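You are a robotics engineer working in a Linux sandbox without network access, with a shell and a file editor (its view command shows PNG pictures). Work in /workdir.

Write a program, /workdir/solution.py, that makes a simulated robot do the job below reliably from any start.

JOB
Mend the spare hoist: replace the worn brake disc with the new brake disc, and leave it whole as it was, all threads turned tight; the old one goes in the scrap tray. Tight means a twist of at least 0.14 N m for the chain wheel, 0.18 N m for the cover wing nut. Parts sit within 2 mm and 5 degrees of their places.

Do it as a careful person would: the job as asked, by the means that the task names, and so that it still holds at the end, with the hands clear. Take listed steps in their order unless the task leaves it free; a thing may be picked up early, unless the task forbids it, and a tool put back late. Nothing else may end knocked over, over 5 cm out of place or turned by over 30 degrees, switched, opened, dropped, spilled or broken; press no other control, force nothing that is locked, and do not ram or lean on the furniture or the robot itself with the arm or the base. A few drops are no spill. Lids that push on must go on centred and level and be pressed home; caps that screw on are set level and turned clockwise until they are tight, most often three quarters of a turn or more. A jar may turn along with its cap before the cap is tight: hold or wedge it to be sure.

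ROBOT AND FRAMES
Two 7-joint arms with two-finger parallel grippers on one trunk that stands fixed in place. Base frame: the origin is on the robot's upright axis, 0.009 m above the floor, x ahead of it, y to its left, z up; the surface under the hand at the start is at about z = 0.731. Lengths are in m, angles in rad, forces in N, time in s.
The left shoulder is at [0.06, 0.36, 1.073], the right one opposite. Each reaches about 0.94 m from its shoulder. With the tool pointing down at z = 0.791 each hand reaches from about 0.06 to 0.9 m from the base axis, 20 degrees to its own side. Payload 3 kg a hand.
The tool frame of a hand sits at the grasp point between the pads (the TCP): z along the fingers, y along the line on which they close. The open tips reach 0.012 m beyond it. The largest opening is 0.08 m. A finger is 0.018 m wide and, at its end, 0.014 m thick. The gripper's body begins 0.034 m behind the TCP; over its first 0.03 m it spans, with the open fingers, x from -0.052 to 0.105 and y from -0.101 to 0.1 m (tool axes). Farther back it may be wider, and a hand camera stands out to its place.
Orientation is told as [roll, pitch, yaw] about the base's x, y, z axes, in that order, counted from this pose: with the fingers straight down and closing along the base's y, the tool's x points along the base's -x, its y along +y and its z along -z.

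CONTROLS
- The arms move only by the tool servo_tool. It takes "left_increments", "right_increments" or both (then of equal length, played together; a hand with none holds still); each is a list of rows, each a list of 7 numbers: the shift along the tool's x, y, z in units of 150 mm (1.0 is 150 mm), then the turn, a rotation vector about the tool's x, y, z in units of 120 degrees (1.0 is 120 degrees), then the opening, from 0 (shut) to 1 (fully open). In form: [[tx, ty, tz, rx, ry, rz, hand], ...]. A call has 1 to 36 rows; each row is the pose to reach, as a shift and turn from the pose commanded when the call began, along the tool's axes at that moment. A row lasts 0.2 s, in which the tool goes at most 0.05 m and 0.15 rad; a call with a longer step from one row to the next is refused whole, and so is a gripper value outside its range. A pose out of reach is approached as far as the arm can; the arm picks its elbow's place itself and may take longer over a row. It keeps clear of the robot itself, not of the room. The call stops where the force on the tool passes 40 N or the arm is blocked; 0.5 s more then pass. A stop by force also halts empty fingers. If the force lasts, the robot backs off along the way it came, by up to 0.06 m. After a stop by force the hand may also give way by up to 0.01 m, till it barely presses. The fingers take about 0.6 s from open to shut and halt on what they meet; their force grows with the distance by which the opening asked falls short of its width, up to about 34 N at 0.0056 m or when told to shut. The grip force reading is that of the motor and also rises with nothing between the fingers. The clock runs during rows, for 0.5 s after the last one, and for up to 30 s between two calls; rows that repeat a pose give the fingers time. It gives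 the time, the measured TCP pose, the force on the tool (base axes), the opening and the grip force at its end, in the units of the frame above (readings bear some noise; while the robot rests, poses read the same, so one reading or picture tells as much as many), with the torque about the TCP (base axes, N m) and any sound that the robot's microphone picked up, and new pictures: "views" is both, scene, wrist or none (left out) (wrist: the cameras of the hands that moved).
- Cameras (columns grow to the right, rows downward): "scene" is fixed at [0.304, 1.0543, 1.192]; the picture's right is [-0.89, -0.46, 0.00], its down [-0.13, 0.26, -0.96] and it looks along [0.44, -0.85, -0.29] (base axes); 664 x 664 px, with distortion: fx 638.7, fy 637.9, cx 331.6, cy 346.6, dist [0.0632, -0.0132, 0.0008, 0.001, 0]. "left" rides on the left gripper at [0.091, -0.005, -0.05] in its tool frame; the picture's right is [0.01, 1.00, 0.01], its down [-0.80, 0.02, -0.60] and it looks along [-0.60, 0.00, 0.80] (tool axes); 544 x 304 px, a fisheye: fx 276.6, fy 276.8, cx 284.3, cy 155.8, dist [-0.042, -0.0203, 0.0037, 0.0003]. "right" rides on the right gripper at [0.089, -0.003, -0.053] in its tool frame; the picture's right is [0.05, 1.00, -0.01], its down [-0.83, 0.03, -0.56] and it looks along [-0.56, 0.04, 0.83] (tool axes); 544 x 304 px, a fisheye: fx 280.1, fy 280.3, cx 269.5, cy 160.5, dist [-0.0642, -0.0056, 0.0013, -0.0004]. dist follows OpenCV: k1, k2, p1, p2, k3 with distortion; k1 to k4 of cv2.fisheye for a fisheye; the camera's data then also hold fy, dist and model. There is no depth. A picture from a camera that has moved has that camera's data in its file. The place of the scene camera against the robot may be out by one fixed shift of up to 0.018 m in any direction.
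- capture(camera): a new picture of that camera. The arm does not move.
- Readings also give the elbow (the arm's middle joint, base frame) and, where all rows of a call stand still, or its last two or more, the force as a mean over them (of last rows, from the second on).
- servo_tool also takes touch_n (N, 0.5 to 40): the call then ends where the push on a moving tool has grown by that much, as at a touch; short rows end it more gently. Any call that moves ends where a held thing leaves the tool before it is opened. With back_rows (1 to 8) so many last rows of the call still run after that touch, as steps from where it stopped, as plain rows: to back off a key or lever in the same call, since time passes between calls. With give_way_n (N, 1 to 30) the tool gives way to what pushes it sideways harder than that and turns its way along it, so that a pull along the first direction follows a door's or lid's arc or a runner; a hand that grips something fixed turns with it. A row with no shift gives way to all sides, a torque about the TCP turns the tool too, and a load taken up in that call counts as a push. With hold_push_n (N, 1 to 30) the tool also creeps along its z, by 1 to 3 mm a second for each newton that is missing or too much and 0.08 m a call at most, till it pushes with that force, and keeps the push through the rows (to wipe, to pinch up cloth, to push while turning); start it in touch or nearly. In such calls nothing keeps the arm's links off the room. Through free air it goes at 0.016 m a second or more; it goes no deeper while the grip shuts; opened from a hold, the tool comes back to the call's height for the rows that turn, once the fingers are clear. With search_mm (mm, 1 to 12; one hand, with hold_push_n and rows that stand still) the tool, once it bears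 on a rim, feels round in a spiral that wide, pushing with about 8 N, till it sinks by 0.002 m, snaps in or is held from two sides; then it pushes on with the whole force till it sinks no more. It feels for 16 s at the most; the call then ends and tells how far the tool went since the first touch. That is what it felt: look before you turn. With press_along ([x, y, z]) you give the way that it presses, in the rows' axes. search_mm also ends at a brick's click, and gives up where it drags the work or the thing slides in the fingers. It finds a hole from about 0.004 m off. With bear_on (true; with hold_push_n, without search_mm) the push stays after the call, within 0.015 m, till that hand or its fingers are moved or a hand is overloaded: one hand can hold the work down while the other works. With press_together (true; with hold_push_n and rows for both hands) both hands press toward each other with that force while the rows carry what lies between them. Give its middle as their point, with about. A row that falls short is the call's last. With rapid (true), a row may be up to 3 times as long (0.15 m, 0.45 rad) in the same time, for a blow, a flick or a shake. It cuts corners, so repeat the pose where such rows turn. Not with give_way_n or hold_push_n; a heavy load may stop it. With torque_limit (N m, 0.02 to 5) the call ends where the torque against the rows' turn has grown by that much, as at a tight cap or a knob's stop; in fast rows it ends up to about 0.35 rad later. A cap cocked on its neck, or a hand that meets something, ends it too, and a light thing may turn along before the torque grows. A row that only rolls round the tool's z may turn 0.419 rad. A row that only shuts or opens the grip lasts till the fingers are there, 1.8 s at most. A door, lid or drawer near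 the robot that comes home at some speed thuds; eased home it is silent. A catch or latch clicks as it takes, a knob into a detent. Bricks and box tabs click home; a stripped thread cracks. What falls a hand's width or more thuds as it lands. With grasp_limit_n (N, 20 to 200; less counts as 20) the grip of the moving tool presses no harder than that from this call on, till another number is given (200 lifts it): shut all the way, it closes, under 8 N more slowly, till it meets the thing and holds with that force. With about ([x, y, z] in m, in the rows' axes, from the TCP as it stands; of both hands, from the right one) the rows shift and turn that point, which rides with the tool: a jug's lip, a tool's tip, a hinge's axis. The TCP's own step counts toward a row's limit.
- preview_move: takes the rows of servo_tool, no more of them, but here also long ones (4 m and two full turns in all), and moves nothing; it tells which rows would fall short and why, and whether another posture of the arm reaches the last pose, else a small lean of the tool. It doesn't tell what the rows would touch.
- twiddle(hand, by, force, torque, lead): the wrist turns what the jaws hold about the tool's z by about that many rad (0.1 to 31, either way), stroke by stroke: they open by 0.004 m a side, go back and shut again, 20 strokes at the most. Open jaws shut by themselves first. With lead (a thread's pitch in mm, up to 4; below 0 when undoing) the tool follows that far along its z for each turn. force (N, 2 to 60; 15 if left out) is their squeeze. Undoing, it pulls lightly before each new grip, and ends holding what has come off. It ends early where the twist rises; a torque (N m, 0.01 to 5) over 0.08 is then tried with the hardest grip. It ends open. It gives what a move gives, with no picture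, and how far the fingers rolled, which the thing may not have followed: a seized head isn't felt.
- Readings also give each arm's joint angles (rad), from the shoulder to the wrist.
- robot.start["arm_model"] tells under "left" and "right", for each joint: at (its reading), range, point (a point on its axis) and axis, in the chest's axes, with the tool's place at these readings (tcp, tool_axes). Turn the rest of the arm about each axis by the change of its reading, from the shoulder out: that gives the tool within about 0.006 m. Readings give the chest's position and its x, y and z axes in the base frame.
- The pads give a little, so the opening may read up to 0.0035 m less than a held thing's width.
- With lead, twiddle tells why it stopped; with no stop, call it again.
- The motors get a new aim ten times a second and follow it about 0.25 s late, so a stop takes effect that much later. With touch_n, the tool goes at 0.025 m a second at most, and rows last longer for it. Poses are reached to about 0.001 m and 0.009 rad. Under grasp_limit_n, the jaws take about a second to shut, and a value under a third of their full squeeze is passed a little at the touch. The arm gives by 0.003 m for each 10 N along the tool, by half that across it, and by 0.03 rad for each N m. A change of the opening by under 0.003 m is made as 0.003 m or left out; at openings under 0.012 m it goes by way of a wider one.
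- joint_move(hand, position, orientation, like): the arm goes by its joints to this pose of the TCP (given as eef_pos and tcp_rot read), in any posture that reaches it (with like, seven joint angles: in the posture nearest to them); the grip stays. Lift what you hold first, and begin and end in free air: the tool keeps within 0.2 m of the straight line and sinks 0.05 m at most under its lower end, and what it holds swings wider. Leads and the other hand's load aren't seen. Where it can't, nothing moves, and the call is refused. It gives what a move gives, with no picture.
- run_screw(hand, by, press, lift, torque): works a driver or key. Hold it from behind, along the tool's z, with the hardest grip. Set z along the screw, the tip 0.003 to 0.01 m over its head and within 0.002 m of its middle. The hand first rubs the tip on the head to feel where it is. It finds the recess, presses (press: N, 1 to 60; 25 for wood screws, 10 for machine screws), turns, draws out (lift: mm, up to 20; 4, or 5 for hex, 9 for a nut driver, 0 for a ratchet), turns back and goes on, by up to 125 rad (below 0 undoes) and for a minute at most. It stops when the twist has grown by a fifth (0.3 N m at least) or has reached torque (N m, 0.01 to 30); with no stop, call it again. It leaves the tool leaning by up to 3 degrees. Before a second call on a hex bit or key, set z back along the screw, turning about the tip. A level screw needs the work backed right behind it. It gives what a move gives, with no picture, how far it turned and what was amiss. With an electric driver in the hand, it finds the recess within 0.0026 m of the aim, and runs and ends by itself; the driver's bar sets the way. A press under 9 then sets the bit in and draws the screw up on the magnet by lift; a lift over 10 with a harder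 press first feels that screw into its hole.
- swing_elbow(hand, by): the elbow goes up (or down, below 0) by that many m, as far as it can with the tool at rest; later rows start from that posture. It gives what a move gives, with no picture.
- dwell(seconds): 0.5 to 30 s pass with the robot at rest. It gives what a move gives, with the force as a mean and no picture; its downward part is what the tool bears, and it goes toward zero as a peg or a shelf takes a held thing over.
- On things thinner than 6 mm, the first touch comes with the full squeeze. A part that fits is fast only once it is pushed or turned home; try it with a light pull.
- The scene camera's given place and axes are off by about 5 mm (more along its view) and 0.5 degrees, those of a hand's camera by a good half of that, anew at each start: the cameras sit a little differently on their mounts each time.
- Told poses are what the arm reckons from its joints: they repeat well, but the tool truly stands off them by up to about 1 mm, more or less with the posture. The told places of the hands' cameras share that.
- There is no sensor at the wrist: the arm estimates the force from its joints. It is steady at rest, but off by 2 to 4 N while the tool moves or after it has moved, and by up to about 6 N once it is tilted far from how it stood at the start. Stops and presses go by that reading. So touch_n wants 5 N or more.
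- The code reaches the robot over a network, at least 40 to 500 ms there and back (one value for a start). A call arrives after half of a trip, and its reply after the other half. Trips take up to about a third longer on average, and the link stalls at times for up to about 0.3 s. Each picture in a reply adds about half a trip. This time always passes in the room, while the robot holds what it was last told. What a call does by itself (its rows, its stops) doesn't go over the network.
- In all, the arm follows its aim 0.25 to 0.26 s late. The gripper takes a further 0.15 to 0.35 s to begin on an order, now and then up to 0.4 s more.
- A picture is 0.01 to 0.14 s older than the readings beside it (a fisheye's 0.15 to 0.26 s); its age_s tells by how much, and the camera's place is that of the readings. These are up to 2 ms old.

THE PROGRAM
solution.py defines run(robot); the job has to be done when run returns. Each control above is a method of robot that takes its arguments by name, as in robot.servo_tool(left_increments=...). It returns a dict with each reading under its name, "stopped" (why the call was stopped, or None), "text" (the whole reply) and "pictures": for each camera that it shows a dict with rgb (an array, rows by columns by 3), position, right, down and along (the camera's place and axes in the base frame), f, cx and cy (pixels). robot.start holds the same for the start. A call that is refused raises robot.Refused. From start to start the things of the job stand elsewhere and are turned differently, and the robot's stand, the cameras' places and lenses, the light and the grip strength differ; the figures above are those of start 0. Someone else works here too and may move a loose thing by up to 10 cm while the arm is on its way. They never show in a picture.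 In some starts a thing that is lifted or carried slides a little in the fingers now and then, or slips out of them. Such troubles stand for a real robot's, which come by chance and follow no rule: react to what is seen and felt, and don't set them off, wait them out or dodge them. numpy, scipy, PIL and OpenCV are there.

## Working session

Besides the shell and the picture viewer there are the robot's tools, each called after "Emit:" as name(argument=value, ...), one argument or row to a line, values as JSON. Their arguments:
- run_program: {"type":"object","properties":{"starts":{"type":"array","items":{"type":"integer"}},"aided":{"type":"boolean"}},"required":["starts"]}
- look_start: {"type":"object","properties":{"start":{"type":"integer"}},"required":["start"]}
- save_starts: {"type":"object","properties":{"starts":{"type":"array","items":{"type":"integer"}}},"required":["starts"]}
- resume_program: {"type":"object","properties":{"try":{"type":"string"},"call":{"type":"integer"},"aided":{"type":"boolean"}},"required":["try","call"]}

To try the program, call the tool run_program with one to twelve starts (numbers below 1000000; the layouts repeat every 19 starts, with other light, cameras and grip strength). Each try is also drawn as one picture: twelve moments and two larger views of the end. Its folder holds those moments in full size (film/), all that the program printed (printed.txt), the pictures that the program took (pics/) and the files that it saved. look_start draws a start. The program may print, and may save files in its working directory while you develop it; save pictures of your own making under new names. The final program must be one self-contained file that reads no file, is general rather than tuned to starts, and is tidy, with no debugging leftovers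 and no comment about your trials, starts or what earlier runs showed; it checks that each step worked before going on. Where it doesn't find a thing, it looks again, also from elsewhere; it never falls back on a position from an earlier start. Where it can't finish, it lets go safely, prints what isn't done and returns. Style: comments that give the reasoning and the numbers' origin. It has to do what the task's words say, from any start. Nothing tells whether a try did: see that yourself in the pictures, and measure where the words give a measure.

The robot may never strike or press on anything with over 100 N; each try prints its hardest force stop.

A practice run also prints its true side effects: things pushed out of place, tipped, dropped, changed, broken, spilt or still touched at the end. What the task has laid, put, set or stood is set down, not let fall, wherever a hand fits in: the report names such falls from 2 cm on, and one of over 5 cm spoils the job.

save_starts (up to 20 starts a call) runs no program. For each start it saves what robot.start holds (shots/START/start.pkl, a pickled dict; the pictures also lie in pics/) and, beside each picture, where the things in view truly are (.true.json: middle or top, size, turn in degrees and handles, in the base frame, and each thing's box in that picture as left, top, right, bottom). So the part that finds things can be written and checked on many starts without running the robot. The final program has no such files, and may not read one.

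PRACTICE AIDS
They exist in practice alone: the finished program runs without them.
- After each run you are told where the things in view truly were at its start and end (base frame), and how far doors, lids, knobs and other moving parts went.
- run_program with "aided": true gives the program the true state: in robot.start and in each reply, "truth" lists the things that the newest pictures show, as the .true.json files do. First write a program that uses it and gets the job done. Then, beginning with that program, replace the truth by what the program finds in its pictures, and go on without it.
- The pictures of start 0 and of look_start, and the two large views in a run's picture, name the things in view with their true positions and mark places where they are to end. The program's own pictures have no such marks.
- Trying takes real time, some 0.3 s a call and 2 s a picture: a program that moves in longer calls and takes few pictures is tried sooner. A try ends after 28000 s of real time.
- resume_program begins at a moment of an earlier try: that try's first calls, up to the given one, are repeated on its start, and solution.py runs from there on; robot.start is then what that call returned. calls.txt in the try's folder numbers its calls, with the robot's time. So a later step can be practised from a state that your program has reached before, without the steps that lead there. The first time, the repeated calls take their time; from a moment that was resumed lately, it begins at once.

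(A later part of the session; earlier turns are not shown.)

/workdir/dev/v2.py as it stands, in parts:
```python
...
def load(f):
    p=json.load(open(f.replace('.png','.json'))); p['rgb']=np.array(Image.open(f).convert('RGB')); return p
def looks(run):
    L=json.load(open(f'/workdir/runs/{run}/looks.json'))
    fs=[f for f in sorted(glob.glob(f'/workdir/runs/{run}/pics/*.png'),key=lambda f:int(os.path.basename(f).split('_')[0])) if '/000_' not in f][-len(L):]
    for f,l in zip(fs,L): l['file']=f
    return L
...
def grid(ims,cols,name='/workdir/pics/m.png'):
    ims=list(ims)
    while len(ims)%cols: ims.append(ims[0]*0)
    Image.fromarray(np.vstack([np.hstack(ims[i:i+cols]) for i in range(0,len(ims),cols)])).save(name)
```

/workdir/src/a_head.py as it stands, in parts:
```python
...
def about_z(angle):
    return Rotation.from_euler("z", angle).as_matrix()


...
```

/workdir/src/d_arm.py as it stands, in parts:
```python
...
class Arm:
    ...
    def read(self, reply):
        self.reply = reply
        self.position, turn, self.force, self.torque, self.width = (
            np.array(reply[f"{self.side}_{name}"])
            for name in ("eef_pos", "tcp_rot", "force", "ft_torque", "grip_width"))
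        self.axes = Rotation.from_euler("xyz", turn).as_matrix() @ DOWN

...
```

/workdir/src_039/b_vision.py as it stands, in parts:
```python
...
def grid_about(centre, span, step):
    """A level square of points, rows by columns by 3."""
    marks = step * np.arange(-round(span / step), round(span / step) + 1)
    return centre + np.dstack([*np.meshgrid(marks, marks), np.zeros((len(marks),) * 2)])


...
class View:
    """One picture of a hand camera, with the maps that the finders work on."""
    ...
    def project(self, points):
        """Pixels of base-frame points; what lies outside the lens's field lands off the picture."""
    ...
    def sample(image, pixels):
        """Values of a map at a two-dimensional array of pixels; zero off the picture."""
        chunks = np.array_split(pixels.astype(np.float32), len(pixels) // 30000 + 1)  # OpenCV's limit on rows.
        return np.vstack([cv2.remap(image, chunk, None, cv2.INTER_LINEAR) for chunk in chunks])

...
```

```bash
cd /workdir && cat src/f_job.py
```

```text
# --------------------------------------------------------------------------
# The job
# --------------------------------------------------------------------------

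LONGEST_THREAD = 0.024
SEATED = 0.002


class Job(Bench):
    # ---- Taking and leaving parts

    @staticmethod
    def shut(part):
        arm = part.arm
        for _ in range(2):  # The gripper may begin late.
            arm.then(opening=0).play(grasp_limit_n=part.kind.squeeze)
            if abs(arm.width - part.width) < 0.0025:
                break
        else:
            raise Trouble("the fingers did not close on it squarely")
        if part.hold is None:
            part.hold = arm.aim[3] - part.yaw

    @staticmethod
    def let_go(part):
        arm = part.arm
        if part.hold is not None:
            part.yaw, part.left_at, part.hold = arm.aim[3] - part.hold, arm.aim[3], None
        least = arm.aim[5] or arm.width + 0.006  # Shut fingers may have caught it where it is wider.
        return arm.open_to(np.clip(least, part.opening, WIDE_OPEN))

    def feel_top(self, part, foot, yaw):
        """Come down on a part with the fingertips; how much higher it stands than with its foot at `foot`."""
        arm, kind = part.arm, part.kind
        top = part.tcp(foot + (kind.height - kind.tips) * self.scale * UP, yaw, kind.lean)
        self.travel(arm, top + 0.012 * UP, yaw, kind.lean, kind.feel * self.scale)
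        return arm.touch(top[2] - 0.005) - top[2]

    @staticmethod
    def comes_up(part):
        """Pull lightly at the held part; if it stays where it is, ease off again."""
        arm, height, before = part.arm, part.arm.aim[2], part.arm.position[2]
        arm.then(z=height + part.kind.pull, rest=2).play()
        if arm.position[2] - before > 0.002:
            return True
        arm.then(z=height, rest=1)
        return False

    def straddle_disc(self, disc, at, yaw):
        """A disc is so thin that the fingers go by its felt top, to just above what it lies on."""
        arm, rise = disc.arm, self.feel_top(disc, disc.place, yaw)
        if disc.on_axis and disc.place[2] + rise < disc.seat[2] - 0.004:  # That was the bare ratchet.
            disc.place = np.r_[self.dome[:2] - [0.12, 0], self.table]
            raise Trouble("it is not on the shaft")
        arm.then(z=arm.aim[2] + 0.003).open_to(disc.opening)
        arm.then(at + (max(rise, -0.001) + 0.0003) * UP, step=0.0012, rest=2).play()

    def take_up(self, part):
        """Take a part from wherever it is and lift it above the hoist."""
        arm, kind = part.arm, part.kind
        self.limber_up(arm)
        if not part.on_axis or (part.setbacks and not kind.lean):  # On the dark ratchet a disc is felt, not seen.
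            self.locate(part)
        yaw = self.grip_yaw(part)
        at = part.tcp(part.place, yaw, kind.lean)
        if kind.lean:
            self.straddle_disc(part, at, yaw)
        else:
            self.travel(arm, at + 0.03 * UP, yaw, opening=part.opening + (0 if part.on_axis else 0.011))
            arm.then(at).creep()
        if kind is NUT and not part.on_axis:
            part.hold = 0  # Fingers that stand askew turn the wings into line, or catch their tips and can move it so.
        self.shut(part)
        if kind.pitch and part.on_axis:
            self.unscrew(part)
        arm.then(z=min(arm.aim[2] + 0.05, self.travel_height), step=0.005).then(z=self.travel_height).go()
        self.shut(part)

    def set_down(self, part, place, lean):
        """Lower the held part until it stands at `place`, and leave it there."""
        arm = part.arm
        wish = self.leaning_yaw(arm, place) if lean else arm.aim[3]
        yaw = self.clear_yaw(arm, part.tcp(place, wish, lean), lean, wish)
        at = part.tcp(place, yaw, lean)
        self.travel(arm, at + 0.025 * UP, yaw, lean)
        arm.touch(at[2] - 0.015)
        part.place = place
        self.let_go(part).then(z=arm.aim[2] + 0.05, step=0.015).go()

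    def put_aside(self, part):
        self.take_up(part)
        self.set_down(part, part.spot, 0)
        self.locate(part)

    def scrap(self, disc):
        self.take_up(disc)
        self.locate_tray(disc.arm)
        self.set_down(disc, self.tray, np.radians(22))  # Leaning more, the hand would bear on the tray's rim.
        view = self.locate_tray(disc.arm)
        if match([view], disc.kind, self.scale, grid_about(self.tray, 0.035, 0.001))[0] < disc.kind.merit:
            raise Trouble("it is not to be seen in the tray")

    # ---- Threads

    def grip_anew(self, part, yaw):
        """Let go, roll the hand to `yaw` above the part, and take it again."""
        at = part.tcp(np.r_[part.seat[:2], max(part.place[2], part.seat[2])], yaw, 0)
        arm = self.let_go(part).then(at + part.kind.hop * UP, rest=1)
        arm.then(yaw=yaw, turn=0.4, rest=1).then(at, step=0.012).go()
        self.shut(part)

    @staticmethod
    def turn_to(part, yaw, turn=0.4, **options):
        """Turn a part on its thread, following its rise or fall; False if the turn was stopped."""
        arm, first = part.arm, part.arm.aim[3]
        lead = part.kind.pitch / (2 * np.pi) * UP
        foot = np.maximum(part.place + lead * (yaw - first), part.seat)
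        done = arm.then(z=part.tcp(foot, yaw, 0)[2], yaw=yaw, turn=turn, rest=1).play(**options)
        part.place = part.place + lead * (arm.aim[3] - first)
        return done

    def unscrew(self, part):
        """Undo the held part by half turns until it lifts, noting how long its thread is."""
        arm = part.arm
        while part.place[2] - part.seat[2] < LONGEST_THREAD:
            self.turn_to(part, arm.middle_yaw + np.pi / 2)
            if self.comes_up(part):
                part.entry = part.entry or part.place[2] - part.seat[2]
                return
            self.grip_anew(part, arm.aim[3] - np.pi)
        raise Trouble("it does not come off")

    def start_thread(self, part):
        """Set the held part on its thread and give it half a turn under a light push."""
        arm = part.arm
        self.slip_on(part, arm.middle_yaw + np.pi / 2)
        # If the part sits off the TCP, half a turn carries the TCP to the other side of the axis.
        opposite, height = 2 * part.seat - arm.position, arm.position[2] - part.kind.pitch / 2
        arm.then(z=arm.aim[2] - 0.002).then(opposite, z=height - 0.002, yaw=arm.middle_yaw - np.pi / 2).play()
        arm.then(z=max(height, arm.position[2]), rest=1).play()
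        part.place = part.place - part.kind.pitch / 2 * UP
        if self.comes_up(part):
            raise Trouble("its thread did not catch")

    def twists_tight(self, part):
        """Turn on a little and let go; whether that was against enough twist. If not, take hold again.

        Each move leaves another bias of up to 0.3 N m in the reading, so the
        twist is taken as the reading's drop when only the fingers open.
        """
        arm = part.arm
        self.turn_to(part, arm.aim[3] - 1.5 * part.kind.notch, 0.02)
        if arm.twist() - self.let_go(part).twist() >= part.kind.tight:
            return True
        self.shut(part)
        return False

    def screw_on(self, part):
        arm, kind = part.arm, part.kind
        self.take_up(part)
        self.start_thread(part)
        last = arm.middle_yaw - np.pi / 2
        while part.place[2] > part.seat[2] - 0.005:
            if arm.aim[3] < last + 0.3:
                self.grip_anew(part, arm.aim[3] + np.pi)
            # The last turn is slow: a hand that is stopped at speed overshoots, slips, and drags the part back.
            far = part.place[2] > part.seat[2] + kind.pitch + 0.001
            turn, limit = (0.4, 0.5) if far else (kind.notch, kind.tight - 0.05)
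            if not self.turn_to(part, last, turn, torque_limit=limit) and self.twists_tight(part):
                return self.check_seat(part, nearest(part.yaw + np.pi / 2, arm.middle_yaw, np.pi))
        raise Trouble("it does not get tight")

    # ---- Seats

    def slip_on(self, part, yaw):
        """Lower the held part over its shaft or studs, feeling round for the hole if it stops short."""
        arm, lean = part.arm, part.kind.lean
        part.place = part.seat + part.entry * UP
        rest = part.tcp(part.place, yaw, lean)
        self.travel(arm, rest + (arm.dome[2] + 0.008 - part.place[2]) * UP, yaw, lean)
        arm.then(rest[:2]).go()
        arm.touch(rest[2] - 0.008)
        for _ in range(2):
            if arm.position[2] > rest[2] + 0.0015:
                arm.then(rest=2).play(search_mm=5, hold_push_n=8, press_along=(-arm.aim_axes[2]).tolist())
                arm.trim(1.0)
        if arm.position[2] > rest[2] + 0.005:
            raise Trouble("it does not go on")

    def check_seat(self, part, yaw):
        """Feel whether a part's top is as low as it should be."""
        part.place = part.seat + self.feel_top(part, part.seat, yaw) * UP
        part.arm.then(z=self.travel_height, step=0.015).go()
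        if part.place[2] > part.seat[2] + SEATED:
            raise Trouble("it is not down on its seat")

    def lay_on(self, part):
        """Put the new disc or the cover on its seat, the cover the same way round as it was."""
        arm = part.arm
        self.take_up(part)
        part.place = part.seat
        yaw = self.grip_yaw(part) if part.kind.lean else nearest(self.stud_yaw + part.hold, arm.middle_yaw)
        self.slip_on(part, yaw)
        self.let_go(part).then(z=arm.aim[2] + 0.025, step=0.01).go()
        self.check_seat(part, yaw)

    def press_on(self, cap):
        """Set the cap on the shaft and press it home with the fingertips; a push fit takes up to 25 N."""
        arm = cap.arm
        self.take_up(cap)
        cap.entry = 0.0013  # The last of its way is the push fit.
        self.slip_on(cap, arm.middle_yaw)
        self.let_go(cap).then(z=arm.aim[2] + 0.025, step=0.01).go()
        if self.feel_top(cap, cap.seat, arm.middle_yaw) < 0.004:
            for _ in range(8):
                arm.then(z=arm.aim[2] - 0.003, rest=2).play()
                if arm.force[2] > 30 or "snap" in arm.reply["text"]:
                    break
        arm.then(z=arm.position[2] + 0.012).go()
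        self.check_seat(cap, arm.middle_yaw)

    # ---- The whole

    def free_hand(self, part):
        """After trouble: stand a loose part on the table, let go of a fast one, and lift the hand."""
        arm = part.arm
        if part.hold is not None and self.comes_up(part):
            if arm.width > 0.003:
                arm.then(z=max(arm.aim[2], self.travel_height), step=0.01).go()
                return self.set_down(part, part.spot, part.kind.lean)
            stayed = apart(arm.position, part.place) < 0.02
            part.place = np.r_[arm.position[:2], part.place[2] if stayed else self.table]
        self.let_go(part).then(z=max(arm.aim[2], self.travel_height), step=0.015).go()

    def carry_out(self, step, part):
        """Do a step, beginning anew from wherever the part is if it fails."""
        for attempt in range(len(VEERS)):
            part.setbacks = attempt
            try:
                if attempt:
                    self.free_hand(part)
                return step(part)
            except Trouble as trouble:
                print(f"Trouble with the {part.kind.name}: {trouble}.")
        self.free_hand(part)
        raise Trouble(f"every try with the {part.kind.name} failed")

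    def steps(self):
        *nuts, cover, cap, wheel, worn, new = self.parts
        return [*((self.put_aside, part) for part in (*nuts, cover, cap, wheel)),
                (self.scrap, worn), (self.lay_on, new), (self.screw_on, wheel), (self.press_on, cap),
                (self.lay_on, cover), *((self.screw_on, nut) for nut in nuts)]


def run(robot):
    job, steps = Job(robot), []
    try:
        job.survey()
        steps = job.steps()
        while steps:
            job.carry_out(*steps[0])
            del steps[0]
        print("The hoist is mended.")
    except Trouble as trouble:
        undone = [f"{step.__name__.replace('_', ' ')} the {part.kind.name}" for step, part in steps]
        print(f"Stopped: {trouble}. Not done: {', '.join(undone) or 'the whole job'}.")
    for arm in job.arms:
        try:
            job.retire(arm)
        except Trouble as trouble:
            print(f"The {arm.side} hand is not clear: {trouble}.")
```

```bash
cd /workdir && ls; ls runs | tail -30; cat dev/mk.sh dev/log2.py dev/res.py dev/lg.sh; cat dev/moved1.py
```

```text
__pycache__
dev
log.txt
old
pics
runs
shots
solution.py
src
src_039
start0
truth.py
039_start138
039_start139
039_start140
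039_start141
039_start142
039_start143
039_start144
039_start145
039_start146
039_start147
039_start148
040_start124
040_start128
040_start133
040_start137
040_start139
040_start140
040_start141
040_start143
040_start145
040_start146
041_start146
042_start133
042_start138
042_start140
042_start141
042_start144
042_start145
042_start146
042_start147
#!/bin/bash
cd /workdir; cat src/[a-z]_*.py "$@" > solution.py; python3 -m py_compile solution.py && wc -l solution.py


import sys as _sys, json as _json, traceback as _tb
_LOG=open('log.txt','w'); _LOOKS=[]
def things(r):
    t=r.get('truth') or []
    return t['things'] if isinstance(t,dict) else t
_SHORT={'hoist cover':'cover','cover wing nut':'nut','shaft cap':'cap','chain wheel':'wheel','worn brake disc':'worn','new brake disc':'new','scrap tray':'tray','disc rest':'rest','ratchet':'ratchet','bronze backing ring':'ring'}
_seen=[]
def _stack(f):
    names=[]
    while f:
        n=f.f_code.co_name
        if n in ('run','carry_out'): break
        if n not in ('play','<lambda>','go','_w','<dictcomp>'): names.append(n)
        f=f.f_back
    return '/'.join(names[::-1][-4:])
_read=Arm.read
def _logged(self,r):
    _read(self,r)
    if not hasattr(self,'aim'): return
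    ex=[l.replace('the left tool went since the first touch','went').replace('the right tool went since the first touch','went') for l in r['text'].split('\n') if l.startswith(('heard','the ')) or 'out of reach' in l]
    now=[(_SHORT[o['name']],*o['centre'][:2],o['foot_top_z'][0],o['yaw'],o['tilt']) for o in things(r) if o['name'] in _SHORT]
    ch=[o for o in now if o not in _seen[-60:]]; _seen.extend(now)
    st=(r['stopped'] or '').split('hand): ')[-1]
    st='TOUCH' if 'changed by as much' in st else 'TORQUE' if 'torque grew' in st else st[:60]
    print('%.0f %s %s p=%s r=%s F=%s Tz=%.2f w=%s/%.0f j=%s %s %s %s'%(r['clock'],self.side[0].upper(),_stack(_sys._getframe(1)),self.position.tolist(),r[self.side+'_tcp_rot'],self.force.tolist(),self.torque[2],self.width,r[self.side+'_finger_force'],np.round(r[self.side+'_joint angles'],1)[[0,2,4,5,6]].tolist(),st,ex or '',ch or ''),file=_LOG,flush=True)
Arm.read=_logged
def note(*a): print('##',*[np.round(x,4).tolist() if isinstance(x,(np.ndarray,float)) else x for x in a],file=_LOG,flush=True)
def _wrap(owner,name,after):
    f=owner[name] if isinstance(owner,dict) else getattr(owner,name)
    def _w(*a,**k):
        r=f(*a,**k); after(r,*a,**k); return r
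    if isinstance(owner,dict): owner[name]=_w
    else: setattr(owner,name,_w)
def _after_look(v,arm):
    _LOOKS.append(dict(tag=_stack(_sys._getframe(2)),side=arm.side,mount=arm.mount.tolist(),t=arm.reply['clock'])); _json.dump(_LOOKS,open('looks.json','w')); note('look',len(_LOOKS)-1)
_wrap(Arm,'look',_after_look)
_wrap(globals(),'match',lambda r,v,k,*a,**kw: note('match',k.name,len(v),*r))
_wrap(globals(),'fit',lambda r,v,k,*a,**kw: note('fit',k.name,r))
_wrap(Bench,'trays_in',lambda r,*a: note('trays',*r))
_wrap(Job,'feel_top',lambda r,j,p,*a: note('feel',p.kind.name,round(1000*r,1),'entry',p.entry))
_wrap(Bench,'survey',lambda r,j: note('survey',j.scale,j.stud_yaw,j.table,*[a.dome for a in j.arms],*[p.spot[:2] for p in j.parts]))
_wrap(Arm,'twist',lambda r,a: note('twist',float(r)))
_ti=Trouble.__init__
def _tinit(self,*a): _ti(self,*a); note('TROUBLE',_stack(_sys._getframe(1)),*a)
Trouble.__init__=_tinit
#!/usr/bin/env python3
# summary of runs: feels and troubles
import sys,glob,re
for d in sorted(sum([glob.glob('/workdir/runs/%s*'%a) for a in sys.argv[1:]],[])):
    L=open(d+'/log.txt').read().split('\n')
    feel=[l.split(' entry')[0].split()[-1] for l in L if l.startswith('## feel')]
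    tw=[float(l.split()[2]) for l in L if l.startswith('## twist')]; feel+=['| twist']+['%.2f'%(a-b) for a,b in zip(tw[::2],tw[1::2])]
    t=0; out=[]
    for l in L:
        if l and not l.startswith(('##',' ')): t=l.split()[0]
        if 'crack' in l or 'thud' in l: out.append('   %s SOUND %s'%(t,l[l.index('heard'):][:40]))
        if 'TROUBLE' in l: out.append('   %s %s'%(t,l[11:150]))
        if 'passed its limit' in l or 'blocked' in l or 'out of reach' in l: out.append('   %s %s %s'%(t,'REACH' if 'out of reach' in l else 'FORCE',l.split()[2]))
    print(d.split('/')[-1],t,'feel',' '.join(feel)); 
    if out: print('\n'.join(out[:14]))
#!/bin/bash
# lg.sh run from to
awk -v a=$2 -v b=$3 '$1!="##"{t=$1} t>=a && t<=b' /workdir/runs/$1/log.txt | grep -v '^  ' | sed 's/it sank and bears.*the comm/SANK/; s/, /,/g' | cut -c1-${4:-230}


# emulate moved parts: the remembered place is wrong by up to 0.1 m; for nuts the false candidates are looked at first
_tu=Job.take_up; _mv=set(); _g=Bench.guesses
def _take_up(self,part):
    if not part.on_axis and id(part) not in _mv:
        _mv.add(id(part)); rng=np.random.default_rng(int(part.place[0]*1e7)); part.true=part.place
        while True:
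            a=rng.uniform(0,6.28); p=part.place+rng.uniform(0.04,0.1)*np.array([np.cos(a),np.sin(a),0])
            if apart(p,self.dome)>0.15 and apart(p,part.arm.shoulder)<0.8: break
        part.place=p; note('MOVED',part.kind.name,part.true,p)
    return _tu(self,part)
Job.take_up=_take_up
def _guesses(self,part):
    g=_g(self,part); yield next(g)
    if part.kind is NUT:
        first=next(g,None)
        for k,x in zip(range(3),g):
            if apart(x.place,first.place)>0.03: note('FALSEGUESS',x.place); yield x; break
        if first: yield first
    yield from g
Bench.guesses=_guesses
```

View /workdir/start0/pics/000_scene.png

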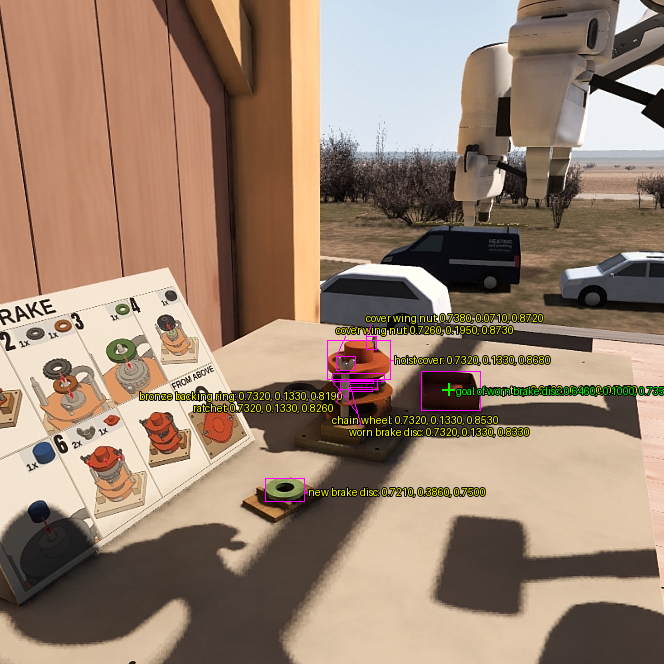

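```bash
cd /workdir && ls shots | head -50 | tr '\n' ' '; python3 - <<'E'
import json,glob
for f in sorted(glob.glob('shots/*/pics/*scene.true.json'))[:20]:
    d=json.load(open(f))
    t=d['things'] if isinstance(d,dict) else d
    for o in t:
        if 'hoist' in o['name'] and 'cover' not in o['name']:
            print(f.split('/')[1],{k:v for k,v in o.items() if k!='box'})
E
python3 dev/res.py 042
```

```text
0 1 10 11 12 13 14 15 16 17 18 19 2 20 25 3 38 4 44 5 6 7 8 9 0 {'name': 'hoist scrap', 'top': [0.646, -0.1, 0.735], 'size': [0.131, 0.098], 'yaw': -69.0}
1 {'name': 'hoist scrap', 'top': [0.671, -0.317, 0.745], 'size': [0.133, 0.108], 'yaw': -48.0}
10 {'name': 'hoist scrap', 'top': [0.702, -0.219, 0.752], 'size': [0.12, 0.097], 'yaw': -76.0}
11 {'name': 'hoist scrap', 'top': [0.562, -0.351, 0.747], 'size': [0.123, 0.1], 'yaw': -128.0}
12 {'name': 'hoist scrap', 'top': [0.642, -0.199, 0.75], 'size': [0.126, 0.101], 'yaw': -147.0}
13 {'name': 'hoist scrap', 'top': [0.68, -0.164, 0.742], 'size': [0.127, 0.111], 'yaw': -64.0}
14 {'name': 'hoist scrap', 'top': [0.757, -0.297, 0.751], 'size': [0.127, 0.102], 'yaw': -143.0}
15 {'name': 'hoist scrap', 'top': [0.822, -0.346, 0.741], 'size': [0.132, 0.112], 'yaw': -85.0}
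16 {'name': 'hoist scrap', 'top': [0.753, -0.321, 0.739], 'size': [0.127, 0.106], 'yaw': -85.0}
16 {'name': 'hoist leaflet', 'centre': [0.916, 0.369, 0.874], 'size': [0.44, 0.202, 0.278], 'yaw': -74.0, 'tilt': 0, 'foot_top_z': [0.735, 1.013]}
17 {'name': 'hoist scrap', 'top': [0.806, -0.294, 0.744], 'size': [0.118, 0.11], 'yaw': -98.0}
18 {'name': 'hoist scrap', 'top': [0.798, -0.158, 0.751], 'size': [0.121, 0.099], 'yaw': -91.0}
18 {'name': 'hoist leaflet', 'centre': [0.81, 0.473, 0.878], 'size': [0.416, 0.191, 0.263], 'yaw': -75.0, 'tilt': 0, 'foot_top_z': [0.747, 1.009]}
19 {'name': 'hoist scrap', 'top': [0.646, -0.1, 0.735], 'size': [0.131, 0.098], 'yaw': -69.0}
2 {'name': 'hoist scrap', 'top': [0.594, -0.226, 0.737], 'size': [0.126, 0.096], 'yaw': -107.0}
20 {'name': 'hoist scrap', 'top': [0.671, -0.317, 0.745], 'size': [0.133, 0.108], 'yaw': -48.0}
25 {'name': 'hoist scrap', 'top': [0.68, -0.358, 0.736], 'size': [0.117, 0.096], 'yaw': -73.0}
25 {'name': 'hoist leaflet', 'centre': [0.957, 0.175, 0.867], 'size': [0.425, 0.195, 0.269], 'yaw': -91.0, 'tilt': 0, 'foot_top_z': [0.732, 1.001]}
3 {'name': 'hoist scrap', 'top': [0.85, -0.327, 0.747], 'size': [0.126, 0.105], 'yaw': -98.0}
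38 {'name': 'hoist scrap', 'top': [0.646, -0.1, 0.735], 'size': [0.131, 0.098], 'yaw': -69.0}
4 {'name': 'hoist scrap', 'top': [0.698, -0.167, 0.743], 'size': [0.116, 0.103], 'yaw': -127.0}
44 {'name': 'hoist scrap', 'top': [0.68, -0.358, 0.736], 'size': [0.117, 0.096], 'yaw': -73.0}
5 {'name': 'hoist scrap', 'top': [0.795, -0.31, 0.746], 'size': [0.13, 0.108], 'yaw': -94.0}
042_start133 1801 feel -0.1 0.3 0.1 0.3 1.3 0.1 0.0 -0.1 | twist 0.07 0.44 0.30 0.47 0.62
   1625 screw_on/_take_up/take_up/creep the left hand met something on its way
   1661 screw_on/_take_up/take_up/creep the left hand met something on its way
   1691 screw_on/_take_up/take_up/creep the left hand met something on its way
   1728 screw_on/_take_up/take_up/creep the left hand met something on its way
   1760 screw_on/_take_up/take_up/creep the left hand met something on its way
   1791 screw_on/_take_up/take_up/creep the left hand met something on its way
   1796  every try with the wing nut failed
042_start138 2049 feel 0.1 0.6 0.8 0.1 1.1 -0.2 -0.1 -0.1 0.2 | twist 0.21 0.45 0.43 0.68 0.35 0.58
   1209 SOUND heard: thud'] [('cover', 0.578, 0.087, 0
   1209 lay_on/slip_on/travel/take_stop it slipped out of the right hand
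   1264 SOUND heard: thud'] [('cover', 0.581, 0.034, 0
   1264 lay_on/_take_up/take_up/take_stop it slipped out of the right hand
   1284 free_hand/set_down/touch the right hand felt nothing beneath it
042_start140 2165 feel -0.7 0.9 -0.2 -0.1 1.3 -0.0 0.0 -0.4 -0.3 | twist 0.62 0.47 0.57 0.55 0.56
042_start141 1705 feel 0.1 -0.1 -0.2 -0.1 1.0 -0.1 -0.3 -0.2 -0.2 | twist 0.13 0.47 0.34 0.64 0.56
042_start144 1865 feel -0.1 0.1 0.2 0.2 1.4 0.1 0.1 0.2 0.0 | twist 0.58 0.39 0.72 0.42 0.67
042_start145 2044 feel 0.1 0.1 -0.2 -0.3 1.2 -0.3 -0.1 -0.2 -0.3 | twist 0.11 0.44 0.18 0.62 0.32 0.54 0.58
   1192 lay_on/_take_up/take_up/take_stop it slipped out of the left hand
   1266 lay_on/slip_on it does not go on
   1366 lay_on/slip_on it does not go on
042_start146 1709 feel 0.2 0.4 0.1 -0.1 1.0 -0.1 -0.2 -0.3 -0.4 | twist 0.03 0.60 0.57 0.44 0.51 0.67
042_start147 1713 feel -0.4 0.4 0.1 -0.1 1.1 -0.1 -0.1 -0.2 | twist 0.14 0.45 0.57
   1533 screw_on/_take_up/take_up/creep the left hand met something on its way
   1564 screw_on/_take_up/take_up/creep the left hand met something on its way
   1600 <genexpr>/look_closely/travel/creep the left hand met something on its way
   1636 <genexpr>/look_closely/travel/creep the left hand met something on its way
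   1672 <genexpr>/look_closely/travel/creep the left hand met something on its way
   1704 <genexpr>/look_closely/travel/creep the left hand met something on its way
   1708  every try with the wing nut failed
```

```bash
cd /workdir && cat dev/v2.py | head -60; ls runs/042_start133/pics | head -5; python3 -c "
import json
L=json.load(open('runs/042_start133/looks.json'))
for i,l in enumerate(L): print(i,l['tag'][-40:],l['side'],round(l['t']))
" | head -70; grep survey runs/042_start133/log.txt | tail -1
```

```text
import json,glob,sys,time,pickle,os
from PIL import Image
exec(''.join(open('/workdir/src/'+f).read() for f in ('a_head.py','b_vision.py','c_kinds.py')))
np.set_printoptions(precision=2,suppress=True,linewidth=200)
def load(f):
    p=json.load(open(f.replace('.png','.json'))); p['rgb']=np.array(Image.open(f).convert('RGB')); return p
def looks(run):
    L=json.load(open(f'/workdir/runs/{run}/looks.json'))
    fs=[f for f in sorted(glob.glob(f'/workdir/runs/{run}/pics/*.png'),key=lambda f:int(os.path.basename(f).split('_')[0])) if '/000_' not in f][-len(L):]
    for f,l in zip(fs,L): l['file']=f
    return L
def tru(T,name,near=None):
    c=[o for o in T if o['name']==name]
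    if not c: return None
    o=c[0] if near is None else min(c,key=lambda o:np.linalg.norm(np.array(o['centre'])[:2]-near[:2]))
    return np.r_[o['centre'][:2],o['foot_top_z'][0],np.radians(o['yaw']),o['size'][0]]
RUNS=['019_start6']+['020_start%d'%k for k in (1,2,3,4,5,9,12,14)]
def overlay(v,items,sc=3,crop=None,gamma=0.7):
    im=(255*(v.picture['rgb']/255.)**gamma).astype(np.uint8)
    im=cv2.resize(im,None,fx=sc,fy=sc,interpolation=cv2.INTER_CUBIC); al=[]
    for shape,pos,R,s in items:
        px=v.edges(shape,pos,R,s)[1]; al.append(px)
        for q in px: cv2.circle(im,tuple(np.round(((q+0.5)*sc-0.5)*8).astype(int)),8,(0,255,255),-1,cv2.LINE_AA,3)
    if crop:
        c=np.median(np.vstack(al),0)*sc; im=cv2.getRectSubPix(im,crop,(float(c[0]),float(c[1])))
    return im
def grid(ims,cols,name='/workdir/pics/m.png'):
    ims=list(ims)
    while len(ims)%cols: ims.append(ims[0]*0)
    Image.fromarray(np.vstack([np.hstack(ims[i:i+cols]) for i in range(0,len(ims),cols)])).save(name)
000_left.json
000_left.png
000_right.json
000_right.png
000_scene.json
0 survey/overview right 3
1 survey/overview left 7
2 survey/list_parts/view_hoist right 26
3 survey/list_parts/view_hoist right 32
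4 survey/list_parts/view_hoist right 39
5 survey/list_parts/view_hoist right 44
6 survey/list_parts/view_hoist right 51
7 survey/list_parts/view_hoist right 58
8 survey/list_parts/view_hoist right 64
9 survey/list_parts/view_hoist left 79
10 survey/list_parts/view_hoist left 85
11 survey/list_parts/view_hoist left 92
12 survey/list_parts/view_hoist left 97
13 survey/list_parts/view_hoist left 104
14 survey/list_parts/view_hoist left 112
15 survey/list_parts/view_hoist left 117
16 list_parts/locate/<genexpr>/look_closely left 177
17 put_aside/locate/<genexpr>/look_closely left 351
18 put_aside/locate/<genexpr>/look_closely left 534
19 put_aside/locate/<genexpr>/look_closely left 580
20 put_aside/locate/<genexpr>/look_closely left 628
21 put_aside/locate/<genexpr>/look_closely left 720
22 scrap/locate_tray right 764
23 scrap/locate_tray right 791
24 take_up/locate/<genexpr>/look_closely left 817
25 <genexpr>/_guesses/guesses/look_round left 826
26 <genexpr>/_guesses/guesses/look_round left 831
27 <genexpr>/_guesses/guesses/look_round left 836
28 take_up/locate/<genexpr>/look_closely left 850
29 take_up/locate/<genexpr>/look_closely left 924
30 <genexpr>/_guesses/guesses/look_round left 930
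31 <genexpr>/_guesses/guesses/look_round left 935
32 <genexpr>/_guesses/guesses/look_round left 940
33 take_up/locate/<genexpr>/look_closely left 951
34 take_up/locate/<genexpr>/look_closely left 1090
35 <genexpr>/_guesses/guesses/look_round left 1097
36 <genexpr>/_guesses/guesses/look_round left 1102
37 <genexpr>/_guesses/guesses/look_round left 1107
38 take_up/locate/<genexpr>/look_closely left 1119
39 take_up/locate/<genexpr>/look_closely left 1189
40 <genexpr>/_guesses/guesses/look_round left 1194
41 <genexpr>/_guesses/guesses/look_round left 1200
42 <genexpr>/_guesses/guesses/look_round left 1205
43 take_up/locate/<genexpr>/look_closely left 1217
44 take_up/locate/<genexpr>/look_closely left 1277
45 <genexpr>/_guesses/guesses/look_round left 1283
46 <genexpr>/_guesses/guesses/look_round left 1288
47 <genexpr>/_guesses/guesses/look_round left 1294
48 take_up/locate/<genexpr>/look_closely left 1318
49 take_up/locate/<genexpr>/look_closely left 1579
50 <genexpr>/_guesses/guesses/look_round left 1586
51 <genexpr>/_guesses/guesses/look_round left 1591
52 <genexpr>/_guesses/guesses/look_round left 1596
53 take_up/locate/<genexpr>/look_closely left 1620
54 take_up/locate/<genexpr>/look_closely left 1648
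55 take_up/locate/<genexpr>/look_closely left 1652
56 take_up/locate/<genexpr>/look_closely left 1655
57 take_up/locate/<genexpr>/look_closely left 1683
58 take_up/locate/<genexpr>/look_closely left 1686
59 take_up/locate/<genexpr>/look_closely left 1716
60 take_up/locate/<genexpr>/look_closely left 1719
61 take_up/locate/<genexpr>/look_closely left 1723
62 take_up/locate/<genexpr>/look_closely left 1751
63 take_up/locate/<genexpr>/look_closely left 1755
64 take_up/locate/<genexpr>/look_closely left 1782
65 take_up/locate/<genexpr>/look_closely left 1786
## survey 0.9805 -1.4756 0.7306 [0.7315, 0.1328, 0.8885] [0.7316, 0.1327, 0.8885] [0.5215, 0.0228] [0.5415, 0.3328] [0.4715, -0.1172] [0.5415, 0.2428] [0.5415, 0.1328] [0.4415, 0.1828] [0.4515, 0.4128]
```

```bash
cd /workdir && cat > dev/plate.py <<'E'
exec(open('/workdir/dev/v2.py').read())
import re,ast
ims=[]
for run in sys.argv[1:]:
    L=looks(run)
    s=[l for l in open(f'/workdir/runs/{run}/log.txt') if l.startswith('## survey')][-1].split(' ',5)
    scale,yaw,table=map(float,s[2:5]); dome=np.array(ast.literal_eval(s[5].split('] [')[0]+']'))
    ls=[l for l in L if 'look_round' in l['tag']]
    best=None
    for l in ls[::4][:3]:
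        v=View(load(l['file']),np.array(l['mount']))
        g=grid_about(np.zeros(3),0.2,0.001)
        pts=np.r_[dome[:2],table+0.012]+scale*g@about_z(yaw).T
        im=View.sample(v.picture['rgb'],v.project(pts))
        im=(255*(im/255.)**0.6).astype(np.uint8)
        for k in range(0,401,50):
            im[k,::4]=(0,255,255); im[::4,k]=(0,255,255)
        ims.append(im)
grid(ims,3)
E
python3 dev/plate.py 042_start133 042_start147 042_start140
```

```text
(no output)
```

View /workdir/pics/m.png

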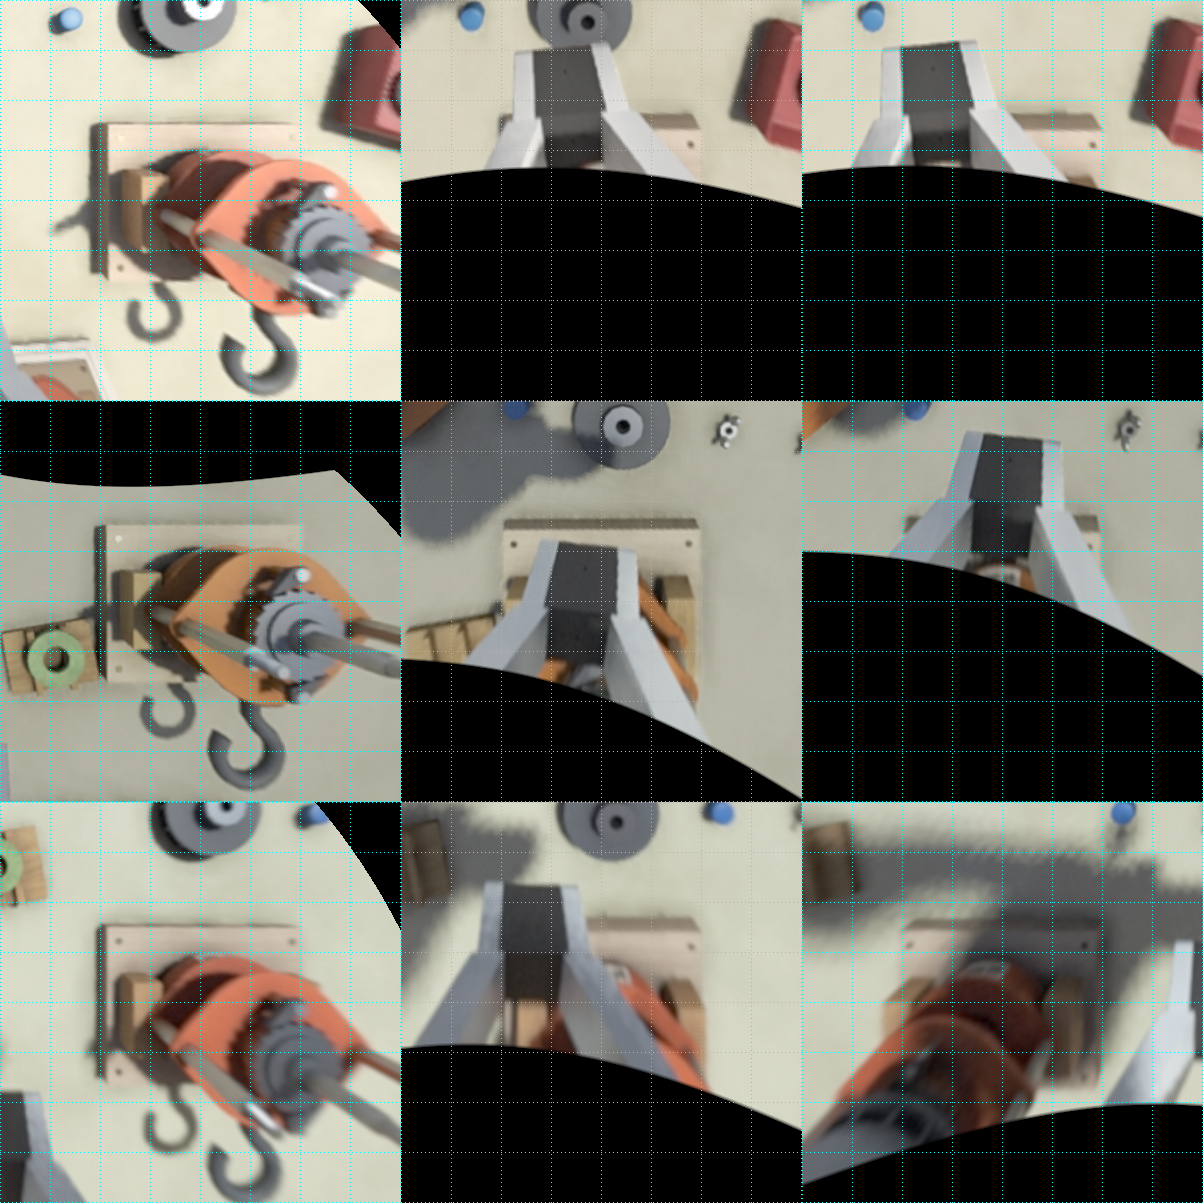

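```bash
cd /workdir && dev/lg.sh 042_start145 1225 1268 250 | cut -d' ' -f1-6,8,10- | grep -v '^## \(match\|look\)'; echo; dev/lg.sh 042_start145 1325 1368 250 | cut -d' ' -f1-6,8,10- | grep -v '^## \(match\|look\)'
```

```text
1228 L lay_on/_take_up/take_up p=[0.4751,-0.1456,0.961] r=[0.0,0.002,-0.112] F=[2.0,-3.2,-2.9] w=0.0474/20   [('cover',0.475,-0.146,0.919,-96.0,0)]
1229 L lay_on/_take_up/take_up/shut p=[0.4752,-0.1456,0.9609] r=[0.0,0.002,-0.112] F=[2.1,-3.2,-2.9] w=0.0474/20   
1232 L lay_on/slip_on/travel p=[0.7644,0.0635,0.9614] r=[0.002,-0.002,-0.105] F=[1.6,-2.0,-2.7] w=0.0472/20   [('cover',0.765,0.063,0.916,-93.0,0)]
1234 L lay_on/slip_on/travel/creep p=[0.7644,0.0629,0.9515] r=[0.002,0.0,-0.113] F=[1.4,-1.6,-2.0] w=0.0472/19   [('cover',0.764,0.063,0.907,-94.0,0)]
1235 L lay_on/slip_on p=[0.7644,0.0629,0.9515] r=[0.002,0.0,-0.113] F=[1.6,-1.4,-1.9] w=0.0472/20   
1242 L lay_on/slip_on/touch p=[0.7648,0.0626,0.9193] r=[0.002,0.0,-0.105] F=[1.3,-0.7,-2.5] w=0.0472/19 TOUCH  [('cover',0.765,0.063,0.874,-93.0,0)]
1244 L lay_on/slip_on/touch p=[0.7645,0.0623,0.9193] r=[0.002,0.0,-0.105] F=[1.0,0.2,-2.9] w=0.0472/19 TOUCH  [('cover',0.764,0.062,0.874,-93.0,1)]
1256 L lay_on/slip_on p=[0.757,0.0624,0.9139] r=[0.031,0.0,-0.112] F=[1.5,0.6,-5.3] w=0.0472/19 SANK ['went: [-0.0077,0.0003,-0.0054]'] [('cover',0.76,0.064,0.858,-93.0,10)]
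1266 L lay_on/slip_on p=[0.7557,0.06,0.9096] r=[0.028,-0.002,-0.157] F=[-2.6,0.5,-1.1] w=0.0474/20 SANK ['went: [-0.0016,-0.0024,-0.0042]'] [('cover',0.758,0.062,0.852,-91.0,12)]
## TROUBLE lay_on/slip_on it does not on
1267 L free_hand/comes_up p=[0.7559,0.0605,0.9154] r=[0.0,0.0,-0.108] F=[-0.3,2.0,-4.0] w=0.0476/20   [('cover',0.757,0.062,0.86,-90.0,9)]

1325 L lay_on/slip_on/travel/creep p=[0.7648,0.0627,0.9513] r=[-0.003,0.002,-0.105] F=[0.8,-0.3,-2.0] w=0.0472/18   [('cover',0.765,0.062,0.904,-94.0,0)]
1326 L lay_on/slip_on p=[0.7648,0.0627,0.9513] r=[-0.003,0.002,-0.105] F=[1.0,-0.3,-1.9] w=0.0472/19   
1333 L lay_on/slip_on/touch p=[0.7646,0.0632,0.9214] r=[0.0,-0.007,-0.114] F=[2.3,-2.4,0.5] w=0.0472/19 TOUCH  [('cover',0.765,0.063,0.874,-94.0,0)]
1334 L lay_on/slip_on/touch p=[0.7643,0.0632,0.9214] r=[0.0,-0.007,-0.114] F=[2.0,-1.4,0.7] w=0.0472/19 TOUCH  
1349 L lay_on/slip_on p=[0.7571,0.0607,0.9111] r=[0.073,0.007,-0.157] F=[-0.1,-2.2,2.3] w=0.0472/19 SANK ['went: [-0.0071,-0.0024,-0.0103]'] [('cover',0.76,0.063,0.853,-93.0,10)]
1366 L lay_on/slip_on p=[0.7557,0.0601,0.9084] r=[0.0,-0.007,-0.195] F=[-3.9,-1.4,6.1] w=0.0476/20  ['went: [-0.0015,-0.0012,-0.0023]'] [('cover',0.757,0.062,0.85,-91.0,14)]
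## TROUBLE lay_on/slip_on it does not on
1368 L free_hand/comes_up p=[0.7566,0.0616,0.9105] r=[0.0,-0.003,-0.115] F=[0.6,-0.6,-3.8] w=0.0476/17   [('cover',0.758,0.063,0.854,-90.0,11)]
```

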